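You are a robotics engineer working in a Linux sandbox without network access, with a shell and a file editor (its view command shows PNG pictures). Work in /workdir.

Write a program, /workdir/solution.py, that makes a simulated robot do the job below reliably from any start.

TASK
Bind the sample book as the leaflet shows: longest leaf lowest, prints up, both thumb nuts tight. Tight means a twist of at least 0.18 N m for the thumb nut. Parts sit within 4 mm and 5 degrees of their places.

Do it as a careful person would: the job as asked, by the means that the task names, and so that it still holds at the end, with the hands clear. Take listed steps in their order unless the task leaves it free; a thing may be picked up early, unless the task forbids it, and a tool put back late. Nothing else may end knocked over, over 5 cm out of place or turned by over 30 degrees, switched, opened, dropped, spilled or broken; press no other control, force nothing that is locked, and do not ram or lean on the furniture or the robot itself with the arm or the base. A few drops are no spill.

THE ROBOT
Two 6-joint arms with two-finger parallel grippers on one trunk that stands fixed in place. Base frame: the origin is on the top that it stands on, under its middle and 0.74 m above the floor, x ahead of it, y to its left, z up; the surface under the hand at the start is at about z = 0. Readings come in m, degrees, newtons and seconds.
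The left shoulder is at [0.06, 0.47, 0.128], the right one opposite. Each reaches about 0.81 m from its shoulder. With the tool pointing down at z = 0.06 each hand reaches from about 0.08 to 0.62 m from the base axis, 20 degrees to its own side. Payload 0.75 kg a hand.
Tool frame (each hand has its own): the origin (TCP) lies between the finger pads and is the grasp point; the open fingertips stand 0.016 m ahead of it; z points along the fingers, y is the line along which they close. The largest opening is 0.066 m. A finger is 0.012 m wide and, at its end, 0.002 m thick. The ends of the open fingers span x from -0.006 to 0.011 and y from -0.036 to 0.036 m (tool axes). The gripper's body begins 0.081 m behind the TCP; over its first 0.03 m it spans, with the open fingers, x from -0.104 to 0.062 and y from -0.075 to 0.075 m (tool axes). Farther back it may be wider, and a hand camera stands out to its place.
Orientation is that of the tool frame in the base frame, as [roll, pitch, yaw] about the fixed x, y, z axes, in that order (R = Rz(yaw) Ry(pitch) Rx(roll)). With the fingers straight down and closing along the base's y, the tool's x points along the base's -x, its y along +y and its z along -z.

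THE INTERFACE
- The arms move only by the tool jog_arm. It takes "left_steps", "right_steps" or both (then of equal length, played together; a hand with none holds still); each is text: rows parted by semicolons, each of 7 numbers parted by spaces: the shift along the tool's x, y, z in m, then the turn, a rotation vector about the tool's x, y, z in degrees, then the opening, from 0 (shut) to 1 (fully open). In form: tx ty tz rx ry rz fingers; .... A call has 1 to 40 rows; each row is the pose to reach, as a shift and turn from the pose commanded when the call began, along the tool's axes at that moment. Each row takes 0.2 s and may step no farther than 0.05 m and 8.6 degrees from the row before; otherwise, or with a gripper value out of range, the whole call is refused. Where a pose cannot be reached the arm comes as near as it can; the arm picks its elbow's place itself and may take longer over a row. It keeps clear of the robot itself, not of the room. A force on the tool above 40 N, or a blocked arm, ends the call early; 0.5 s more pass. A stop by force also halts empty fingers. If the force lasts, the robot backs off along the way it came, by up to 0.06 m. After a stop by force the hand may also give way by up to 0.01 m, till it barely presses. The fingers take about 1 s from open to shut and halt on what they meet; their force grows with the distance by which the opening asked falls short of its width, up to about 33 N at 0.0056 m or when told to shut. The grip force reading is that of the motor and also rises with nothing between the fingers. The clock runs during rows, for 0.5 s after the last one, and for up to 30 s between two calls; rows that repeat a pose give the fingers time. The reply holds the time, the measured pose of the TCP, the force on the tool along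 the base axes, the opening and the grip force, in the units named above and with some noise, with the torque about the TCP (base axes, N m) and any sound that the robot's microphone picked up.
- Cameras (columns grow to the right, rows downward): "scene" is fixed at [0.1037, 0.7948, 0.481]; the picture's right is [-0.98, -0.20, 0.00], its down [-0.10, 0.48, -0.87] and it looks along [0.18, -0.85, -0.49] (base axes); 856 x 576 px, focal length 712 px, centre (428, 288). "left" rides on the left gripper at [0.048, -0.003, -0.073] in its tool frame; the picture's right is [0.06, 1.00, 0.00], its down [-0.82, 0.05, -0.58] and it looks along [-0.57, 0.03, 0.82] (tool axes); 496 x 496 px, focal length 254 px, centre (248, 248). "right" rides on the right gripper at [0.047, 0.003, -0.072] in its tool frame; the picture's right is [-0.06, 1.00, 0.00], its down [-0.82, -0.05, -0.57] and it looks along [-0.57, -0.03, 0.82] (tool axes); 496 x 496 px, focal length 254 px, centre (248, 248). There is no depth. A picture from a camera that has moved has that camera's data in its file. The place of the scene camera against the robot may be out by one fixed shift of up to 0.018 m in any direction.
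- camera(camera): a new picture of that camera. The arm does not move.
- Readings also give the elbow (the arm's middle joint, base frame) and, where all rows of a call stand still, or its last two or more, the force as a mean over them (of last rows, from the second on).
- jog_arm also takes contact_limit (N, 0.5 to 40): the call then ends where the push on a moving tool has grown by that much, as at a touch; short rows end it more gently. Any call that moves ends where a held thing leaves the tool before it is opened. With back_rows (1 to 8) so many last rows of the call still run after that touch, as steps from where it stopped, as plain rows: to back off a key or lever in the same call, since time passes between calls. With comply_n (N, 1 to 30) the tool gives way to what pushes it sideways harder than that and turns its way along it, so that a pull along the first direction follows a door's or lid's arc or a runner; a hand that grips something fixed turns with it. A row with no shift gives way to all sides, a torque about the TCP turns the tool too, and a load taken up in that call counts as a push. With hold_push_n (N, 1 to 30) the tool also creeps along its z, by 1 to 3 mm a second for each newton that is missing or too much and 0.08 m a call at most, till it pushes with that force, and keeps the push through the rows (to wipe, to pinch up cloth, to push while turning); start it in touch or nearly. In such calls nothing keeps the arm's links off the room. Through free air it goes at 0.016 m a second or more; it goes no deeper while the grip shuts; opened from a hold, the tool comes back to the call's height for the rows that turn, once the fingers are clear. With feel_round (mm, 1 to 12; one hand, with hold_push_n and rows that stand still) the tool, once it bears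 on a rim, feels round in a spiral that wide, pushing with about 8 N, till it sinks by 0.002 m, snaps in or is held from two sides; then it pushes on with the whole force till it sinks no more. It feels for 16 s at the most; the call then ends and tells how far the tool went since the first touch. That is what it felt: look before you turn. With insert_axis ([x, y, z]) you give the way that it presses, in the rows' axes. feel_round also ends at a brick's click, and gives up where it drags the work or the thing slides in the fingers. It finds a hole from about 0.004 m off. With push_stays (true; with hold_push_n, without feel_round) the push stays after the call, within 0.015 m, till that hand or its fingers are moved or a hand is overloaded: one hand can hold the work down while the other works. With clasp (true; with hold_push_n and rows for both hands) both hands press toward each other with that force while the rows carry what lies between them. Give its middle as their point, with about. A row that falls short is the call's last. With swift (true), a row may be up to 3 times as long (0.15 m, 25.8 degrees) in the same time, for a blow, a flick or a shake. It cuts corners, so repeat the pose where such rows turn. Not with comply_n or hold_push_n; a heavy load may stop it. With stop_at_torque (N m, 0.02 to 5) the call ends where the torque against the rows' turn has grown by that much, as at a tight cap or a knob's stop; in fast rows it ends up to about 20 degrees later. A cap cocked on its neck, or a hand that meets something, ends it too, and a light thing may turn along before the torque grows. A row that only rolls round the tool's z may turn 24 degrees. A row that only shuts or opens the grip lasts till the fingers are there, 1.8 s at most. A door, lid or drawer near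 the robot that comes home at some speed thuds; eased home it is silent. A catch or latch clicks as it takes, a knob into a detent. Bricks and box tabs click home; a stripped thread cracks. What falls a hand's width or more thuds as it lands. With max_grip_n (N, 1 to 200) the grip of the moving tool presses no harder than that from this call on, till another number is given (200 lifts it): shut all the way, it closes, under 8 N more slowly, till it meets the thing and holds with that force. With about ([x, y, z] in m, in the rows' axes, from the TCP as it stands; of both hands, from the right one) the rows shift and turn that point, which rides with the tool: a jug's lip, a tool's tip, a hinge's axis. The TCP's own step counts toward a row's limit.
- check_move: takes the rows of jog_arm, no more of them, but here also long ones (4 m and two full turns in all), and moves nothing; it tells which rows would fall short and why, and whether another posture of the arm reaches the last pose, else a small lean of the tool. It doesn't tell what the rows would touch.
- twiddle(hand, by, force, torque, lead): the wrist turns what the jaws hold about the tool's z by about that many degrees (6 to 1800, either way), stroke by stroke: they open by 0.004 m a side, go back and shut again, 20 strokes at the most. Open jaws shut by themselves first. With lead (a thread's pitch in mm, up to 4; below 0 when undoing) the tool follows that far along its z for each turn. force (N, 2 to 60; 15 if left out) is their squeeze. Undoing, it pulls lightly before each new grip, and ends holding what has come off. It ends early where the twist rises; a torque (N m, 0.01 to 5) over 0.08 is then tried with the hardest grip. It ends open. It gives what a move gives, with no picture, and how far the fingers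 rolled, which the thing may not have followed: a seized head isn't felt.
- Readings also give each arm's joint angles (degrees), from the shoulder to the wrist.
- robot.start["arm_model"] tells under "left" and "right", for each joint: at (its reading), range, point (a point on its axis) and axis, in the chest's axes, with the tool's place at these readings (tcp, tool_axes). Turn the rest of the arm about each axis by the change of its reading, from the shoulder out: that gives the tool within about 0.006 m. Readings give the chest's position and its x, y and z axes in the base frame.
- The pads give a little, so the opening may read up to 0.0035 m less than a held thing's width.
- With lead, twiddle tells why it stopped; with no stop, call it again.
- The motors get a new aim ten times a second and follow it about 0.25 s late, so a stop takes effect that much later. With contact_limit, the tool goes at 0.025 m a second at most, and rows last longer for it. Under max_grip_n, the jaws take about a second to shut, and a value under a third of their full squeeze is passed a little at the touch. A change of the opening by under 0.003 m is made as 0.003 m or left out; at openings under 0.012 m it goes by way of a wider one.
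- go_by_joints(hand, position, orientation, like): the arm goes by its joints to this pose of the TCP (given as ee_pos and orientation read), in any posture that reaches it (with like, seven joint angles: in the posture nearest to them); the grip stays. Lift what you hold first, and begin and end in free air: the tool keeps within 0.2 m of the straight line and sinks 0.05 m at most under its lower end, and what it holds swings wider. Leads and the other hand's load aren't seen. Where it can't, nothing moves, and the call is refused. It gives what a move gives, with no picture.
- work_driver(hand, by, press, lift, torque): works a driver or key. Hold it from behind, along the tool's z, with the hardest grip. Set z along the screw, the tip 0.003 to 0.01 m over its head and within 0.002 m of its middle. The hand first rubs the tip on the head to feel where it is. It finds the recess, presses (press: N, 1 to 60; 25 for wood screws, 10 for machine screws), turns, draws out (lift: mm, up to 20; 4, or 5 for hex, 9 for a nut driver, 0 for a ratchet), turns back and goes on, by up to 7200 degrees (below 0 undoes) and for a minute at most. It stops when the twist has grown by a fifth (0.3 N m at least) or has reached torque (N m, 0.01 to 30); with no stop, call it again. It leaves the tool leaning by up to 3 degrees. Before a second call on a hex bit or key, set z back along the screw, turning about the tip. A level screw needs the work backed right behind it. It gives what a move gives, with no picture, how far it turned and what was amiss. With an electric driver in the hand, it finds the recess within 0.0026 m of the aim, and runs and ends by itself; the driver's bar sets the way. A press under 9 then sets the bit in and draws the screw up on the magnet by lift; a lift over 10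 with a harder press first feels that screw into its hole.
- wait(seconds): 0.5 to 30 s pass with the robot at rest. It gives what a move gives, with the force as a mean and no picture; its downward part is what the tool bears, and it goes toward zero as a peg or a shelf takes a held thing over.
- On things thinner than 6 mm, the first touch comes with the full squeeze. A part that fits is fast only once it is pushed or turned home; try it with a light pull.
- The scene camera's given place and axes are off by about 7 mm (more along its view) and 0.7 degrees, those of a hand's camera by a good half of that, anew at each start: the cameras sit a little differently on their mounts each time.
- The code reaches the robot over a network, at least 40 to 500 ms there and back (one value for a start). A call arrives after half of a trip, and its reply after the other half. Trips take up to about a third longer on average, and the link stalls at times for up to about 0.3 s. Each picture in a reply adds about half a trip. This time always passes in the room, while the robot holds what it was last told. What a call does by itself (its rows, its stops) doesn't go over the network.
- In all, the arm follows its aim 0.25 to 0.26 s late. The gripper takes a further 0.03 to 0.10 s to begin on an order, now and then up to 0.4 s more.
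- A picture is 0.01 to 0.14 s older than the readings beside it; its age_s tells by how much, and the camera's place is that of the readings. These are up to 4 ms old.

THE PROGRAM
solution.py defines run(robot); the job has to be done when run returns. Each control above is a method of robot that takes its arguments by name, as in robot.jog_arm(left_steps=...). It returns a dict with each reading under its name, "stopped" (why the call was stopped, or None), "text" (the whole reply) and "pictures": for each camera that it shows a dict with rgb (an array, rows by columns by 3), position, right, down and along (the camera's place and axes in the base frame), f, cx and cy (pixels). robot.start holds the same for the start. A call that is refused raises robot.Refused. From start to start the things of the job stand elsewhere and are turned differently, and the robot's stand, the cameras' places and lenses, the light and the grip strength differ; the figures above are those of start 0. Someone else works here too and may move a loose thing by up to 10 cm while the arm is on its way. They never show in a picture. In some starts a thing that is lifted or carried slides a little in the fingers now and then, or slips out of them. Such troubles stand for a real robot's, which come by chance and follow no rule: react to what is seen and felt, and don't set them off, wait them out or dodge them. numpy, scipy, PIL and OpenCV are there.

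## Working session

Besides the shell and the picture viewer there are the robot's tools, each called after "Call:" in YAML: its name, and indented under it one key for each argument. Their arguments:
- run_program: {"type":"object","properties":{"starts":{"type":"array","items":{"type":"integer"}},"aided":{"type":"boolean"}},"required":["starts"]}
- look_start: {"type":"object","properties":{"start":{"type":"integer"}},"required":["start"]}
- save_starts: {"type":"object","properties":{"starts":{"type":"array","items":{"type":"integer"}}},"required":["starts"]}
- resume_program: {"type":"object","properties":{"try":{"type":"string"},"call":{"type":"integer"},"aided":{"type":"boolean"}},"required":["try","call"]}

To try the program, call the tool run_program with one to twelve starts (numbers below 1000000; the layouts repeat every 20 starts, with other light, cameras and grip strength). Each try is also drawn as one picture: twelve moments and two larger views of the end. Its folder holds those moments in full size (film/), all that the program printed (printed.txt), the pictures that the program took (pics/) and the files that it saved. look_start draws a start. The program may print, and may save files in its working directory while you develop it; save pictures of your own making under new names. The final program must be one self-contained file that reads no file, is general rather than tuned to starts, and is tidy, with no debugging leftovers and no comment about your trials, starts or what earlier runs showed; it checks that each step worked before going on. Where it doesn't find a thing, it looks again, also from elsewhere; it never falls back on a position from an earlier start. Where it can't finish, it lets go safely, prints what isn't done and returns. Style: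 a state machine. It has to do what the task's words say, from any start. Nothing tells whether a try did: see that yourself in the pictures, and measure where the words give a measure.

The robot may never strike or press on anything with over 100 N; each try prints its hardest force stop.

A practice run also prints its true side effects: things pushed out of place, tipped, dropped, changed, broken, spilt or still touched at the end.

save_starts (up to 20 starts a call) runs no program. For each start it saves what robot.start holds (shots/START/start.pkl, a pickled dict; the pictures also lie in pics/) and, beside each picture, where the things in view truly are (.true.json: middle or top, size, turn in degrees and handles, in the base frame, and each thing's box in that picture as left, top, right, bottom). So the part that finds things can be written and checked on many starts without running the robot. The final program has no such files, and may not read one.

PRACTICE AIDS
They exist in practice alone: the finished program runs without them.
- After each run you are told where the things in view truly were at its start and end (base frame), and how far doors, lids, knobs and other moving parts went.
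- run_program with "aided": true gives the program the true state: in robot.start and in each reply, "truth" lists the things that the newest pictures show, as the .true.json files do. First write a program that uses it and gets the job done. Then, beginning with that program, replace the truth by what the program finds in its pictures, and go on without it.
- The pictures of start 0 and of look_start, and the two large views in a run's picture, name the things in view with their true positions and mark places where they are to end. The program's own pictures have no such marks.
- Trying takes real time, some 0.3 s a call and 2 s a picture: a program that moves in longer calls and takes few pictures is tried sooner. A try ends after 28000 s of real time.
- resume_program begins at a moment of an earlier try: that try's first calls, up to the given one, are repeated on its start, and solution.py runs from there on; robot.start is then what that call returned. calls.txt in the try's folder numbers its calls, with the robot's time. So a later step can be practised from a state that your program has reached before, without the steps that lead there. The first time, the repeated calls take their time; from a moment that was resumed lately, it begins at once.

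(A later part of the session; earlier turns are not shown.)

```bash
cd /workdir; cat src/a_head.py src/b_arm.py
```

```text
"""Binds the sample book: leaves (longest first), spacer collars, binding bar, thumb nuts.

Lengths are in mm and angles in degrees. The world frame lies on the table under the middle of the
book back, with y along the book and away from its posts. Each arm learns where it truly is in that
frame from the print on the book back, as its hand camera sees it.
"""
import contextlib
import functools
import itertools

import cv2
import numpy as np
from scipy import ndimage
from scipy.spatial.transform import Rotation

# ---------------------------------------------------------------- poses


def frame(rotation=None, shift=(0, 0, 0)):
    pose = np.eye(4)
    if rotation is not None:
        pose[:3, :3] = rotation
    pose[:3, 3] = shift
    return pose


def shifted(x=0.0, y=0.0, z=0.0):
    return frame(shift=(x, y, z))


def twist(motion):
    """Pose from a rotation vector and a shift."""
    motion = np.asarray(motion, float)
    return frame(cv2.Rodrigues(np.radians(motion[:3]))[0], motion[3:])


def untwist(pose):
    return np.r_[Rotation.from_matrix(pose[:3, :3]).as_rotvec(degrees=True), pose[:3, 3]]


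def inverse(pose):
    return frame(pose[:3, :3].T, -pose[:3, 3] @ pose[:3, :3])


def apply(pose, points):
    return np.asarray(points, float) @ pose[:3, :3].T + pose[:3, 3]


def flat(x, y, z=0.0, yaw=0.0):
    return twist([0, 0, yaw, x, y, z])


def yaw_of(pose):
    return np.degrees(np.arctan2(pose[1, 0], pose[0, 0]))


def tilt_of(pose):
    return np.degrees(np.arccos(np.clip(pose[2, 2], -1, 1)))


def wrapped(angle):
    return (angle + 180) % 360 - 180


def pointing_down(x, y, z, yaw, pitch=0.0):
    """Tool pose with its camera side towards yaw, and that side raised by pitch."""
    return flat(x, y, z, yaw) @ np.diag([1.0, -1, -1, 1]) @ twist([0, pitch, 0, 0, 0, 0])


def between(a, b, share):
    step = untwist(inverse(a) @ b)
    return a @ twist(step * share)


def box_corners(low, high):
    return np.array(list(itertools.product(*zip(low, high))), float)


def grid(xs, ys, z):
    return np.stack(np.broadcast_arrays(xs[:, None], ys[None, :], float(z)), -1)


class Trouble(Exception):
    """A step did not work out."""


# ---------------------------------------------------------------- arms

JOINTS = [0, 1, 3, 4, 5, 6]
OPENING = 66.0
THREAD_PITCH = 1.25
CAMERA_MOUNTS = {
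    "left": frame(Rotation.from_euler("xyz", [-35.1, 0, 86.6], degrees=True).as_matrix(), (48, -3, -73)),
    "right": frame(Rotation.from_euler("xyz", [-35.1, 0, 93.4], degrees=True).as_matrix(), (48, 3, -73)),
}


def camera_pose(picture):
    axes = np.c_[picture["right"], picture["down"], picture["along"]]
    return frame(Rotation.from_matrix(axes).as_matrix(), np.array(picture["position"]) * 1000)


def tool_reading(reply, side):
    turn = Rotation.from_euler("xyz", reply[side + "_orientation"], degrees=True)
    return frame(turn.as_matrix(), np.array(reply[side + "_ee_pos"]) * 1000)


class Chain:
    """The kinematics of one arm as the robot itself reckons them, in the base frame."""

    WEIGHT_CARRIED = 9.8 * np.array([.8, .9, .9]) * (np.arange(6)[:, None] <= [1, 2, 5])

    def __init__(self, model, chest):
        self.rest = np.array(model["at"])[JOINTS]
        self.limits = np.array(model["range"])[JOINTS]
        self.points = (np.array(model["point"])[JOINTS] + chest) * 1000
        axes = np.array(model["axis"])[JOINTS]
        self.axes = axes / np.linalg.norm(axes, axis=1)[:, None]
        turn = Rotation.from_matrix(np.array(model["tool_axes"]).T)
        self.tool = frame(turn.as_matrix(), (np.array(model["tcp"]) + chest) * 1000)

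    def links(self, joints):
        """Tool pose, and a point and the axis of each joint."""
        turn, shift = np.eye(3), np.zeros(3)
        points, axes = np.empty((6, 3)), np.empty((6, 3))
        for i, angle in enumerate(np.radians(joints - self.rest)):
            points[i], axes[i] = turn @ self.points[i] + shift, turn @ self.axes[i]
            turn = turn @ cv2.Rodrigues(self.axes[i] * angle)[0]
            shift = points[i] - turn @ self.points[i]
        return frame(turn, shift) @ self.tool, points, axes

    def forward(self, joints):
        return self.links(joints)[0]

    def load(self, joints):
        """Torque of the arm's own weight at each joint, in N m."""
        tool, points, axes = self.links(joints)
        masses = np.array([points[1] + points[2], points[2] + points[4], points[4] + tool[:3, 3]]) / 2
        lever = masses[None] - points[:, None]
        moment = axes[:, None, 1] * lever[..., 0] - axes[:, None, 0] * lever[..., 1]
        return (moment * self.WEIGHT_CARRIED).sum(1) / 1000

    def _step(self, joints, goal, damping):
        """The miss from these joint angles to the goal (as mm), and the change of them that makes up for it."""
        tool, points, axes = self.links(joints)
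        turn = np.radians(untwist(goal @ inverse(tool))[:3])
        miss = np.r_[goal[:3, 3] - tool[:3, 3], turn * 120]
        slope = np.c_[np.cross(axes, tool[:3, 3] - points), axes * 120].T
        return miss, np.degrees(np.linalg.solve(slope.T @ slope + damping * np.eye(6), slope.T @ miss))

    def solve(self, goal, seed):
        joints = np.array(seed, float)
        for _ in range(25):
            miss, step = self._step(joints, goal, 5)
            if np.linalg.norm(miss) < .01:
                return joints
            joints += step * min(1, 30 / np.abs(step).max())
        return None

    def refined(self, joints, tool):
        """Rounded joint readings, made finer by the reading of the tool's pose."""
        return joints + self._step(joints, tool, 180 ** 2)[1]

    def seed(self, goal):
        """Joint angles of the usual elbow-up posture, near to those that reach the goal."""
        tool, points, _ = self.links(self.rest)
        wrist = apply(goal @ inverse(tool), points[4])
        bearing = [np.degrees(np.arctan2(*(p - points[0])[1::-1])) for p in (points[4], wrist)]
        joints = np.array([self.rest[0] + wrapped(bearing[1] - bearing[0]) * self.axes[0, 2], 10, 70, 0, 100, 0])
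        tool, _, axes = self.links(joints)
        joints[5] = wrapped((yaw_of(goal) - yaw_of(tool)) * np.sign(axes[5, 2]))
        return joints


class Calibration:
    """Kalman filter from the joint readings to the true pose of the hand camera in the world.

    The rows of the state are: place of the base, joint offsets, joint sag for each N m, place of the
    camera on the hand, and joint play, which holds only as long as the joints move little.
    """

    SPREAD = np.array([[.1, .1, 5, 50, 50, 3], [.7, 1, 1, 3.5, 2, 3.5], [.01, .2, .3, .5, .5, .01],
                       [.4, .4, .4, 4, 4, 4], [.1, .1, .1, .15, .15, .15]])

    def __init__(self, chain, mount):
        self.chain, self.mount = chain, mount
        self.state = np.zeros((5, 6))
        self.covariance = np.diag(self.SPREAD.ravel() ** 2)
        self.joints = chain.rest

    @property
    def base(self):
        return twist(self.state[0])

    def camera(self, joints, state=None):
        base, offset, sag, mount, play = self.state if state is None else state
        tool = self.chain.forward(joints + offset + play + sag * self.chain.load(joints))
        return twist(base) @ tool @ twist(mount) @ self.mount

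    def solve(self, camera, seed=None):
        """Joint readings at which the camera has this pose, or None."""
        base, offset, sag, mount, play = self.state
        goal = inverse(twist(base)) @ camera @ inverse(twist(mount) @ self.mount)
        bent = self.chain.solve(goal, self.chain.seed(goal) if seed is None else seed)
        if bent is None:
            return None
        joints = bent - offset - play
        return joints - sag * self.chain.load(joints - sag * self.chain.load(joints))

    def moved_to(self, joints):
        kept = np.ones((5, 6))
        kept[4] = np.exp(-np.abs(joints - self.joints) / 3 - .03)
        self.joints = joints
        self.state *= kept
        self.covariance *= np.outer(kept, kept)
        self.covariance += np.diag(((1 - kept ** 2) * self.SPREAD ** 2).ravel())

    def _slope(self, state):
        back = inverse(self.camera(self.joints, state))
        steps = np.eye(30).reshape(30, 5, 6) * .01
        return np.array([untwist(self.camera(self.joints, state + step) @ back) / .01 for step in steps]).T

    def camera_covariance(self):
        slope = self._slope(self.state)
        return slope @ self.covariance @ slope.T

    def _gain(self, slope, noise):
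        return self.covariance @ slope.T @ np.linalg.inv(slope @ self.covariance @ slope.T + noise)

    def observe_camera(self, camera, noise):
        state = self.state
        for _ in range(3):
            slope = self._slope(state)
            gain = self._gain(slope, noise)
            miss = untwist(camera @ inverse(self.camera(self.joints, state))) + slope @ (state - self.state).ravel()
            state = self.state + (gain @ miss).reshape(5, 6)
        self.state = state
        self.covariance -= gain @ slope @ self.covariance

    def observe_row(self, row, value, spread):
        slope = np.eye(30)[6 * row:6 * row + 6]
        gain = self._gain(slope, np.diag(np.square(spread)))
        self.state = self.state + (gain @ (value - self.state[row])).reshape(5, 6)
        self.covariance -= gain @ slope @ self.covariance


class Arm:
    """Moves one arm to true poses in the world, making up for the friction in its soft joints."""

    STILL = np.array([.04, .05, .08, .12, .12, .25])  # smaller steps are left out
    SCATTER = np.array([.09, .15, .25, .14, .24, .19])  # of where a joint comes to rest
    MARGINS = np.array([[6, 6, 35, 6, 18, 6], [-6, -6, -8, -6, -5, -6]])

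    def __init__(self, robot, side):
        start = robot.start
        self.robot, self.side = robot, side
        self.chain = Chain(start["arm_model"][side], np.array(start["chest position"]))
        self.limits = self.chain.limits.T + [[1], [-1]]
        self.limits[0, 4] = 10  # the wrist stays bent the same way
        self.mount = CAMERA_MOUNTS[side]
        self.calibration = Calibration(self.chain, self.mount)
        self.given_mount = inverse(tool_reading(start, side)) @ camera_pose(start["pictures"][side])
        self.opening = OPENING
        self.held = self.grasp = None
        self.take_readings(start)
        self.aim, self.trim, self.trim_doubt = self.joints, np.zeros(6), np.full(6, .3)
        self.sign = 1 if side == "left" else -1
        self.home = self.solve(pointing_down(260, 440 * self.sign, 250, 180))

    def take_readings(self, reply):
        rough = np.array(reply[self.side + "_joint angles"])[JOINTS]
        self.joints = self.chain.refined(rough, tool_reading(reply, self.side))
        self.width = reply[self.side + "_gripper_width"] * 1000
        self.torque = reply[self.side + "_wrist_torque"][2]
        self.calibration.moved_to(self.joints)

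    def tool(self, joints=None):
        return self.calibration.camera(self.joints if joints is None else joints) @ inverse(self.mount)

    def distance(self, pose):
        """How far a place is from the shoulder, seen from above."""
        return np.linalg.norm((apply(self.calibration.base, self.chain.points[0]) - pose[:3, 3])[:2])

    def solve(self, tool, seed=None, margin=0.0):
        """Joint readings for this pose of the tool, or None. A margin of 1 keeps well off the joints' ends."""
        joints = self.calibration.solve(tool @ self.mount, seed)
        low, high = self.limits + margin * self.MARGINS
        return joints if joints is not None and ((low < joints) & (joints < high)).all() else None

    def joints_for(self, tool, seed=None):
        joints = self.solve(tool, seed)
        if joints is None:
            raise Trouble(f"a pose is out of the {self.side} arm's reach")
        return joints

    def _friction(self, joints):
        """How far each joint's aim has to lead it before it moves."""
        return np.array([.14, .17 + .078 * abs(self.chain.load(joints)[1]), .42, .16, .21, .16])

    def _jog(self, aims, **options):
        """Sends the aim through these joint angles."""
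        poses = [self.chain.forward(self.aim)]
        dense = []
        for before, after in zip([self.aim] + aims, aims):
            for count in itertools.count(1):
                leg = [before + (after - before) * (k + 1) / count for k in range(count)]
                leg_poses = [self.chain.forward(aim) for aim in leg]
                steps = np.array([untwist(inverse(a) @ b) for a, b in zip(poses[-1:] + leg_poses, leg_poses)])
                if np.linalg.norm(steps[:, :3], axis=1).max() < 8 and np.linalg.norm(steps[:, 3:], axis=1).max() < 36:
                    break
            dense += leg
            poses += leg_poses
        for first in range(0, len(dense), 40):
            rows = [np.r_[np.roll(untwist(inverse(poses[first]) @ pose), 3) / [1e3, 1e3, 1e3, 1, 1, 1],
                          self.opening / OPENING] for pose in poses[first + 1:first + 41]]
            text = "; ".join(" ".join(f"{value:.6f}" for value in row) for row in rows)
            reply = self.robot.jog_arm(**{self.side + "_steps": text}, **options)
            self.aim = dense[first + len(rows) - 1]
            self.take_readings(reply)
            if reply["stopped"] or np.abs(self.aim - self.joints).max() > 6:
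                self.aim, self.trim_doubt = self.joints, np.full(6, .3)
                raise Trouble(f"the {self.side} arm was stopped ({reply['stopped']})")

    def follow(self, path, learn=True, **options):
        """Goes through these joint readings; with learn, what is left over corrects later moves."""
        aims, before, lead, way = [], self.joints, self.aim - self.joints, 0
        self.trim_doubt = np.minimum(self.trim_doubt + .03 ** 2 + (np.linalg.norm((path[-1] - before)[:5]) / 80) ** 2, .3)
        for joints in path:
            moving = np.abs(joints - before) > self.STILL
            way = np.where(moving, np.sign(joints - before), way)
            new_lead = self.trim + way * self._friction(joints)
            if np.abs(new_lead - lead).max() > .2:
                aims.append(before + new_lead)
            before, lead = np.where(moving, joints, before), new_lead
            aims.append(before + lead)
        self._jog(aims, **options)
        if learn:
            gain = abs(way) * self.trim_doubt / (self.trim_doubt + self.SCATTER ** 2)
            self.trim = np.clip(self.trim + gain * (before - self.joints), -2, 2)
            self.trim_doubt *= 1 - gain

    def line(self, goal, step=12.0, learn=True):
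        """Goes straight to a pose close by."""
        start = self.tool()
        count = int(np.linalg.norm(goal[:3, 3] - start[:3, 3]) / step) + 1
        path = [self.joints]
        for k in range(count):
            path.append(self.joints_for(between(start, goal, (k + 1) / count), path[-1]))
        self.follow(path[1:], learn)

    def settle(self, goal, tolerance, tries=8):
        """Goes straight to a pose in free air and corrects until it is met within tolerance to the side."""
        for _ in range(tries):
            miss = (goal - self.tool())[:3, 3]
            turn = np.linalg.norm(untwist(inverse(self.tool()) @ goal)[:3])
            if np.hypot(*miss[:2]) < tolerance and abs(miss[2]) < 1.3 and turn < .8:
                break
            self.line(goal)

    def rise(self, height):
        """Goes straight up, or lifts the whole arm where that is out of reach."""
        goal = shifted(z=height) @ self.tool()
        if self.solve(goal, self.joints) is not None:
            self.line(goal, learn=False)
        else:
            self.follow([self.joints - [0, np.degrees(height / self.distance(goal)), 0, 0, 0, 0]], learn=False)

    def grips(self, part):
        return abs(self.width + 1.5 - part.width) < 3.5

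    def fingers(self, opening, force=200):
        self.opening = opening
        self._jog([self.joints + self.trim] * 2, max_grip_n=force)

    def roll(self, angle, step=7.5, sink=0.0, torque=None):
        """Rolls the wrist to an angle while the hand sinks by so much. Tells whether the torque stopped it first."""
        change = np.array([0, np.degrees(sink / self.distance(self.tool())), 0, 0, 0, angle - self.joints[5]])
        path = np.linspace(self.joints, self.joints + change, 2 + int(abs(change[5]) / step))[1:]
        try:
            self.follow(path, learn=False, **{"stop_at_torque": torque} if torque else {})
        except Trouble as trouble:
            log("   roll", trouble)  #D
            if "torque" not in str(trouble):
                raise
            return True
        return False

    def picture(self):
        data = self.robot.camera(camera=self.side)["pictures"][self.side]
        self.joints = self.chain.refined(self.joints, camera_pose(data) @ inverse(self.given_mount))
        self.calibration.joints = self.joints
        picture = Picture(data, self.calibration.camera(self.joints))
        picture.hide_fingers(self.tool(), self.width)
        return picture
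```

```bash
cd /workdir; cat src/c_vision.py src/d_outline.py
```

```text
# ---------------------------------------------------------------- pictures

FINGERTIP = 16.25


def finger_outline(width, sign):
    """Corners of a finger as its hand camera sees them, in the tool frame: outer edge, tip, inner edge."""
    corners = np.array([[17.03, 19.25, -25.1], [8.3, 2.42, FINGERTIP], [8.55, -.12, FINGERTIP],
                        [-1.39, -.12, FINGERTIP], [-20.22, 5.22, -35.1]])
    return (corners + [0, width / 2, 0]) * [1, sign, 1]


def sample(image, pixels, border=cv2.BORDER_CONSTANT):
    pixels = np.clip(pixels, -1e4, 1e4).astype(np.float32)
    return cv2.remap(image, pixels[..., 0], pixels[..., 1], cv2.INTER_LINEAR, borderMode=border)


def blurred(image, sigma):
    return cv2.GaussianBlur(image.astype(np.float32), (0, 0), sigma)


def local_mean(image, weight, sigma):
    return blurred(image * weight, sigma) / (blurred(weight, sigma) + 1e-6)


class Picture:
    """A hand camera's picture, with the camera's pose in the world and the pixels that show the scene."""

    def __init__(self, data, camera):
        self.rgb = np.asarray(data["rgb"], np.float32)
        self.log = np.log(self.rgb @ np.float32([.3, .6, .1]) + 8)
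        self.focal, self.middle = data["f"], np.array([data["cx"], data["cy"]]) - .5
        self.camera = camera
        self.free = np.zeros(self.rgb.shape[:2], np.float32)
        self.free[2:-18, 2:-2] = 1

    def smooth(self):
        return blurred(self.rgb, .6)

    def ridges(self):
        """Strength of colour edges (0 to 1) at each pixel, as a vector at twice the angle of their normal."""
        down, right = (slope / (self.smooth.mean(2, keepdims=True) + 60) for slope in np.gradient(self.smooth, axis=(0, 1)))
        ridges = np.dstack([(right ** 2 - down ** 2).sum(2), 2 * (right * down).sum(2)])
        return ridges / ((right ** 2 + down ** 2).sum(2, keepdims=True) + .07 ** 2)

    def project(self, points, camera=None):
        seen = apply(inverse(self.camera if camera is None else camera), points)
        return self.focal * seen[..., :2] / np.maximum(seen[..., 2:], 1) + self.middle

    def hide_fingers(self, tool, width):
        for sign in (-1, 1):
            outer, *tip, inner = self.project(apply(tool, finger_outline(width, sign)))
            outline = [tip[0] + 6 * (outer - tip[0]), *tip, tip[2] + 8 * (inner - tip[2])]
            self._blank(self.free, np.array(outline + [[outline[0][0], outline[-1][1]]]), 5)

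    def without(self, solids):
        """The free pixels less those that these solids, given by their corners, may cover."""
        free = self.free.copy()
        for corners in solids:
            self._blank(free, self.project(corners), 3)
        return free

    @staticmethod
    def _blank(mask, pixels, margin):
        hull = cv2.convexHull(np.clip(pixels, -2e4, 2e4).round().astype(np.int32))
        cv2.fillConvexPoly(mask, hull, 0)
        cv2.polylines(mask, [hull], True, 0, 2 * margin)


# ---------------------------------------------------------------- the print on the book back

BOARD_TOP = 14.0
BOARD_HALF = np.array([58.0, 118.0])
PRINT_PERIOD = np.array([45.623, 26.189])
PRINT_PHASE = np.array([12.996, 14.891])
PRINT_WAVES = [(7, 7, -139), (2, 2, 119), (8, 8, 105), (6, 6, 103), (3, 5, -87), (4, 4, -78), (1, 3, 75),
               (9, 9, -72), (3, 1, 72), (5, 3, -53), (9, 5, 43), (3, 7, -33), (6, 4, 33), (7, 5, 33),
               (9, 7, 32), (6, 8, -30), (1, 9, 29), (10, 2, -28), (13, 3, -27), (7, 9, 25)]


def lozenge_print(points, blur):
    """Brightness of the book back's lozenge print at points of the world, blurred by so many mm."""
    phase = np.arange(128) / 128 * 2 * np.pi
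    tile = sum(size * np.exp(-2 * np.sum((np.pi * blur * np.array([h, k]) / PRINT_PERIOD) ** 2))
               * np.outer(np.cos(k * phase), np.cos(h * phase)) for h, k, size in PRINT_WAVES)
    cells = (points[..., :2] - PRINT_PHASE) / PRINT_PERIOD % 1 * 128
    return sample((tile / tile.std()).astype(np.float32), cells, cv2.BORDER_WRAP)


def print_match(seen, model, weight, sigma):
    """Local correlation between a picture of the board's plane and the print."""
    spread = local_mean(seen * seen, weight, sigma) + 1e-4
    return local_mean(seen * model, weight, sigma) / np.sqrt(spread * local_mean(model * model, weight, sigma) + 1e-9)


def align_print(picture, free, camera, covariance, low, high, blurs):
    """Refines the camera's pose on the print between the corners low and high.

    Gives the pose, the information that the picture holds on it, and the matching area in square mm.
    """
    prior, stiffness = camera, np.linalg.inv(covariance)
    for blur in blurs:
        cell = max(.6, blur / 2)
        points = grid(np.arange(low[0], high[0], cell), np.arange(low[1], high[1], cell), BOARD_TOP)
        weight = (sample(free, picture.project(points, camera)) > .99).astype(np.float32)
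        if weight.sum() * cell ** 2 < 300:
            return prior, np.zeros((6, 6)), 0.0
        model = lozenge_print(points, np.hypot(blur, .25))
        along_x, along_y = (slope[weight > 0] for slope in np.gradient(model, cell))
        model = model - local_mean(model, weight, 5 / cell)
        used = points[weight > 0]
        for _ in range(4):
            seen = local_mean(sample(picture.log, picture.project(points, camera)), weight, blur / cell)
            seen -= local_mean(seen, weight, 5 / cell)
            match = print_match(seen, model, weight, 5 / cell)[weight > 0]
            gain = np.sqrt(local_mean(seen ** 2, weight, 8 / cell) / (local_mean(model ** 2, weight, 8 / cell) + 1e-6))
            error = (seen / (gain + .002) - model)[weight > 0]
            ray = used - camera[:3, 3]
            pull = np.c_[along_x, along_y, -(along_x * ray[:, 0] + along_y * ray[:, 1]) / ray[:, 2]]
            slope = np.c_[np.radians(np.cross(used, pull)), pull]
            trust = np.clip(match + .3, .1, 1) ** 3 / (1 + error ** 2) * (cell / (4 + 4 * blur)) ** 2
            information = (slope.T * trust) @ slope
            pull_back = stiffness @ untwist(camera @ inverse(prior))
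            camera = twist(np.linalg.solve(information + stiffness, (slope.T * trust) @ error - pull_back)) @ camera
    return camera, information, float((match > .55).sum() * cell ** 2)


def slide_onto_print(picture, free, reach):
    """The camera's pose, shifted by up to reach to where the picture best matches the print."""
    cell, pad = 1.0, int(reach)
    xs, ys = (np.arange(-half - pad, half + pad, cell) for half in BOARD_HALF)
    points = grid(xs, ys, BOARD_TOP)
    pixels = picture.project(points[pad:-pad, pad:-pad])
    weight = (sample(free, pixels) > .99).astype(np.float32)
    seen = local_mean(sample(picture.log, pixels), weight, 1)
    seen = np.clip(seen - local_mean(seen, weight, 4), -.15, .15) * weight
    column, row = cv2.minMaxLoc(cv2.matchTemplate(lozenge_print(points, 1), seen, cv2.TM_CCORR))[3]
    return shifted(row - pad, column - pad) @ picture.camera


def print_guesses(picture):
    """Places and turns of the world frame that fit a patch of the picture to the print, best first."""
    cell, radius = 1.5, 33
    x, y = picture.camera[:2, 3]
    xs, ys = np.arange(x - 330, x + 330, cell), np.arange(y - 330, y + 330, cell)
    pixels = picture.project(grid(xs, ys, BOARD_TOP))
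    weight = sample(picture.free, pixels)
    seen = local_mean(sample(picture.log, pixels), weight, 1.5 / cell)
    seen = (seen - local_mean(seen, weight, 4 / cell)) * weight
    seen /= np.sqrt(blurred(seen ** 2, 8 / cell)) + .005
    span = np.arange(-radius, radius + .1, cell)
    patch = grid(span, span, 0)
    guesses = []
    for yaw in range(0, 180, 5):
        model = lozenge_print(apply(flat(*PRINT_PHASE, 0, -yaw), patch), 1.5) * (np.linalg.norm(patch, axis=2) < radius)
        _, score, _, (column, row) = cv2.minMaxLoc(cv2.matchTemplate(seen, model, cv2.TM_CCORR))
        guesses.append((score, flat(xs[row] + radius, ys[column] + radius, 0, yaw) @ shifted(*-PRINT_PHASE)))
    return [guess for _, guess in sorted(guesses, key=lambda pair: -pair[0])[:4]]


def place_outline(picture, camera):
    """Of the frames that the repeating print allows, the one whose board best covers the print seen.

    Gives the camera's pose in that frame and the share of the board that shows the print.
    """
    cell = 1.25
    span = np.arange(-260, 260, cell)
    points = grid(span, span, BOARD_TOP)
    pixels = picture.project(points, camera)
    weight = sample(picture.free, pixels)
    seen = local_mean(sample(picture.log, pixels), weight, 1 / cell)
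    seen -= local_mean(seen, weight, 4 / cell)
    match = print_match(seen, lozenge_print(points, 1.2), weight, 3 / cell) * weight
    size = tuple((2 * BOARD_HALF[::-1] / cell).round().astype(int))
    cover, shown = cv2.blur(match - .3 * weight, size), cv2.blur(np.float32(match > .4), size)
    options = []
    for i, j, yaw in itertools.product(range(-6, 7), range(-12, 13), (0, 180)):
        if (i + j) % 2 == 0:
            board = flat(*(PRINT_PHASE + PRINT_PERIOD * [i, j] / 2), 0, yaw) @ shifted(*-PRINT_PHASE)
            row, column = ((board[:2, 3] - span[0]) / cell).round().astype(int)
            options.append((cover[row, column], shown[row, column], board))
    _, share, board = max(options, key=lambda option: option[0])
    return inverse(board) @ camera, share


def find_board(picture):
    """The camera's pose in the world from one picture, and the share of the board seen; or None, 0."""
    loose = np.diag(np.square([4, 4, 6, 25, 25, 15]))
    best = None, 0.0
    for guess in print_guesses(picture):
        camera = inverse(guess) @ picture.camera
        for radius, blurs in ((33, (2, 1.2)), (55, (2, 1.2))):
            camera, _, area = align_print(picture, picture.free, camera, loose,
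                                          PRINT_PHASE - radius, PRINT_PHASE + radius, blurs)
        if area < 2000:
            continue
        for _ in range(2):
            camera, share = place_outline(picture, camera)
            camera, _, _ = align_print(picture, picture.free, camera, loose, 2 - BOARD_HALF, BOARD_HALF - 2, (2, 1))
        if share > best[1]:
            best = camera, share
        if share > .7:
            break
    return best


# ---------------------------------------------------------------- fitting outlines to pictures

NO_STROKES = np.empty((0, 2, 3))


def strokes(corners, length):
    """Short strokes along a line of corners. An outline has its material on its left, as the camera sees it."""
    runs = [np.linspace(a, b, max(1, round(np.linalg.norm(np.subtract(b, a)) / length)) + 1)
            for a, b in zip(corners, corners[1:])]
    return np.concatenate([np.stack([run[:-1], run[1:]], 1) for run in runs])


def arc(x, y, z, radius, first, last, count):
    angles = np.radians(np.linspace(first, last, count + 1))
    radius = radius / np.cos((angles[1] - angles[0]) / 2)
    return strokes(np.c_[x + radius * np.cos(angles), y + radius * np.sin(angles), np.full(count + 1, z)], 1e3)


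class OutlineFit:
    """The pose at which a thing's outline best matches a picture, near to a given pose.

    spread tells how far off that pose may be (turns and shifts along the thing's own axes); face holds
    points of the thing from which its colours are learnt.
    """

    def __init__(self, picture, free, outline, face, pose, spread):
        self.picture, self.free, self.outline = picture, free, outline
        self.start = self.pose = pose
        self.spread = np.array(spread, float)
        self.seen = self.hit = np.zeros(len(outline), bool)
        self.contrast = 0.0
        pixels = picture.project(apply(pose, face))
        colours = sample(picture.rgb, pixels[None])[0][sample(free, pixels[None])[0] > .99]
        if len(colours) > 10:
            self._search(colours)
            self._refine()

    def _linearised(self):
        """Middle and outward normal of each stroke in the picture, and how the middles move with the pose."""
        ends = self.picture.project(apply(self.pose, self.outline))
        along = ends[:, 1] - ends[:, 0]
        normals = np.c_[-along[:, 1], along[:, 0]] / (np.linalg.norm(along, axis=1)[:, None] + 1e-9)
        points = self.outline.mean(1)
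        middles = self.picture.project(apply(self.pose, points))
        moved = [self.picture.project(apply(self.pose @ twist(step), points)) for step in np.eye(6) * .1]
        return middles, normals, (np.stack(moved, -1) - middles[..., None]) / .1

    def _likeness(self, colours, middles, normals):
        """For each pixel, how well its colour goes with the thing's rather than with what is round it."""
        around = (middles[:, None] + normals[:, None] * np.arange(-24, 25, 2)[:, None]).reshape(1, -1, 2)
        around = sample(self.picture.rgb, around, cv2.BORDER_REPLICATE)[0]
        own, both = (ndimage.gaussian_filter(np.histogramdd(pixels, 20, [(0, 256)] * 3)[0], .8) / len(pixels)
                     for pixels in (colours, around))
        cells = (self.picture.rgb * (20 / 256)).astype(int)
        return np.minimum(own / (both + 2e-4), 1)[cells[..., 0], cells[..., 1], cells[..., 2]].astype(np.float32)

    def _search(self, colours):
        rng = np.random.default_rng(0)
        covariance = np.diag(self.spread ** 2)
        likeness = self._likeness(colours, *self._linearised()[:2])
        for _ in range(9):
            middles, normals, slopes = self._linearised()
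            motions = np.r_[np.zeros((1, 6)), rng.multivariate_normal(np.zeros(6), covariance, 400)]
            pixels = middles + np.einsum("nij,kj->kni", slopes, motions)
            scatter = np.median(np.einsum("kni,ni->kn", pixels - middles, normals).std(0))
            blur = float(np.clip(.4 * scatter, .7, 5))
            ridges = sample(blurred(self.picture.ridges, blur), pixels) * (1 + .4 * blur)
            across = ridges[..., 0] * (normals[:, 0] ** 2 - normals[:, 1] ** 2) + 2 * ridges[..., 1] * normals.prod(1)
            soft, step = blurred(likeness, blur), normals * (1.5 + blur)
            fall = sample(soft, pixels - step) - sample(soft, pixels + step)
            free = sample(self.free, pixels)
            drift = (untwist(inverse(self.start) @ self.pose) + motions) / self.spread
            scores = ((across + fall) * free).sum(1) / (free.sum(1) + 10) - .004 * (drift ** 2).sum(1)
            best = motions[np.argsort(-scores)[:30]]
            self.pose = self.pose @ twist(best[:10].mean(0))
            covariance = .15 * covariance + 1.2 * np.cov(best.T)
        self.contrast = float((fall[0] * free[0]).sum() / (free[0].sum() + 10))

    def _refine(self):
        offsets = np.arange(-4, 4.01, .25)
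        stiffness = np.diag(np.r_[self.spread, .25] ** -2)
        for window in (2, 1.2, .8, .8):
            middles, normals, slopes = self._linearised()
            pixels = middles[:, None] + normals[:, None] * offsets[:, None]
            profile = sample(self.picture.smooth, pixels)
            rise = np.linalg.norm(profile[:, 4:] - profile[:, :-4], axis=2) / (profile.mean((1, 2))[:, None] + 60)
            places = offsets[3:-3]
            peaks = (rise[:, 1:-1] >= rise[:, :-2]) & (rise[:, 1:-1] > rise[:, 2:])
            pick = np.argmax(peaks * rise[:, 1:-1] * np.exp(-.5 * (places / (1.5 * window)) ** 2), 1)
            before, top, after = (rise[np.arange(len(pick)), pick + k] for k in range(3))
            miss = places[pick] + np.clip(.125 * (after - before) / (2 * top - before - after + 1e-6), -.2, .2)
            self.seen = sample(self.free, middles[None])[0] > .99
            strength = self.seen * peaks.any(1) * top / (top + .06)
            slope = np.c_[np.einsum("ni,nij->nj", normals, slopes), np.ones(len(miss))]
            drift, step = np.r_[untwist(inverse(self.start) @ self.pose), 0], np.zeros(7)
            for _ in range(5):
                weight = strength / (1 + ((miss - slope @ step) / (.5 * window)) ** 2) ** 2 / .6 ** 2
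                step = np.linalg.solve((slope.T * weight) @ slope + stiffness,
                                       (slope.T * weight) @ miss - stiffness @ drift)
            self.pose = self.pose @ twist(step[:6])
            self.hit = (strength > .3) & (np.abs(miss - slope @ step) < .7)

    def share(self, which=slice(None)):
        """Share of these strokes, where they are in view, that lie on an edge in the picture."""
        return self.hit[which].sum() / (self.seen[which].sum() + 1)


def fit_camera_mount(pictures, mount):
    """The camera's true pose on its hand, from the open fingers' outline in its pictures; or None."""
    brightest = np.max([picture.rgb for picture in pictures], 0)
    data = dict(rgb=brightest, f=pictures[0].focal, cx=pictures[0].middle[0] + .5, cy=pictures[0].middle[1] + .5)
    picture = Picture(data, mount)
    corners = [finger_outline(OPENING, sign) for sign in (-1, 1)]
    edges = [strokes(line, 1.5) for finger in corners for line in (finger[:2], finger[2:])]
    half = len(edges) // 2
    outline = np.concatenate([edge[:, ::-1] for edge in edges[:half]] + edges[half:])
    face = np.concatenate([np.linspace(finger[1:4].mean(0), finger[[0, 4]].mean(0), 40)[15:] for finger in corners])
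    centred = shifted(*-mount[:3, 3])
    for start in np.r_[np.zeros((1, 3)), 4 * np.eye(3), -4 * np.eye(3)]:
        fit = OutlineFit(picture, picture.free, apply(centred, outline), apply(centred, face),
                         shifted(*mount[:3, 3] + start), [.35, .35, .35, 4, 4, 4])
        if fit.share() > .8:
            return inverse(fit.pose @ centred) @ mount
    return None
```

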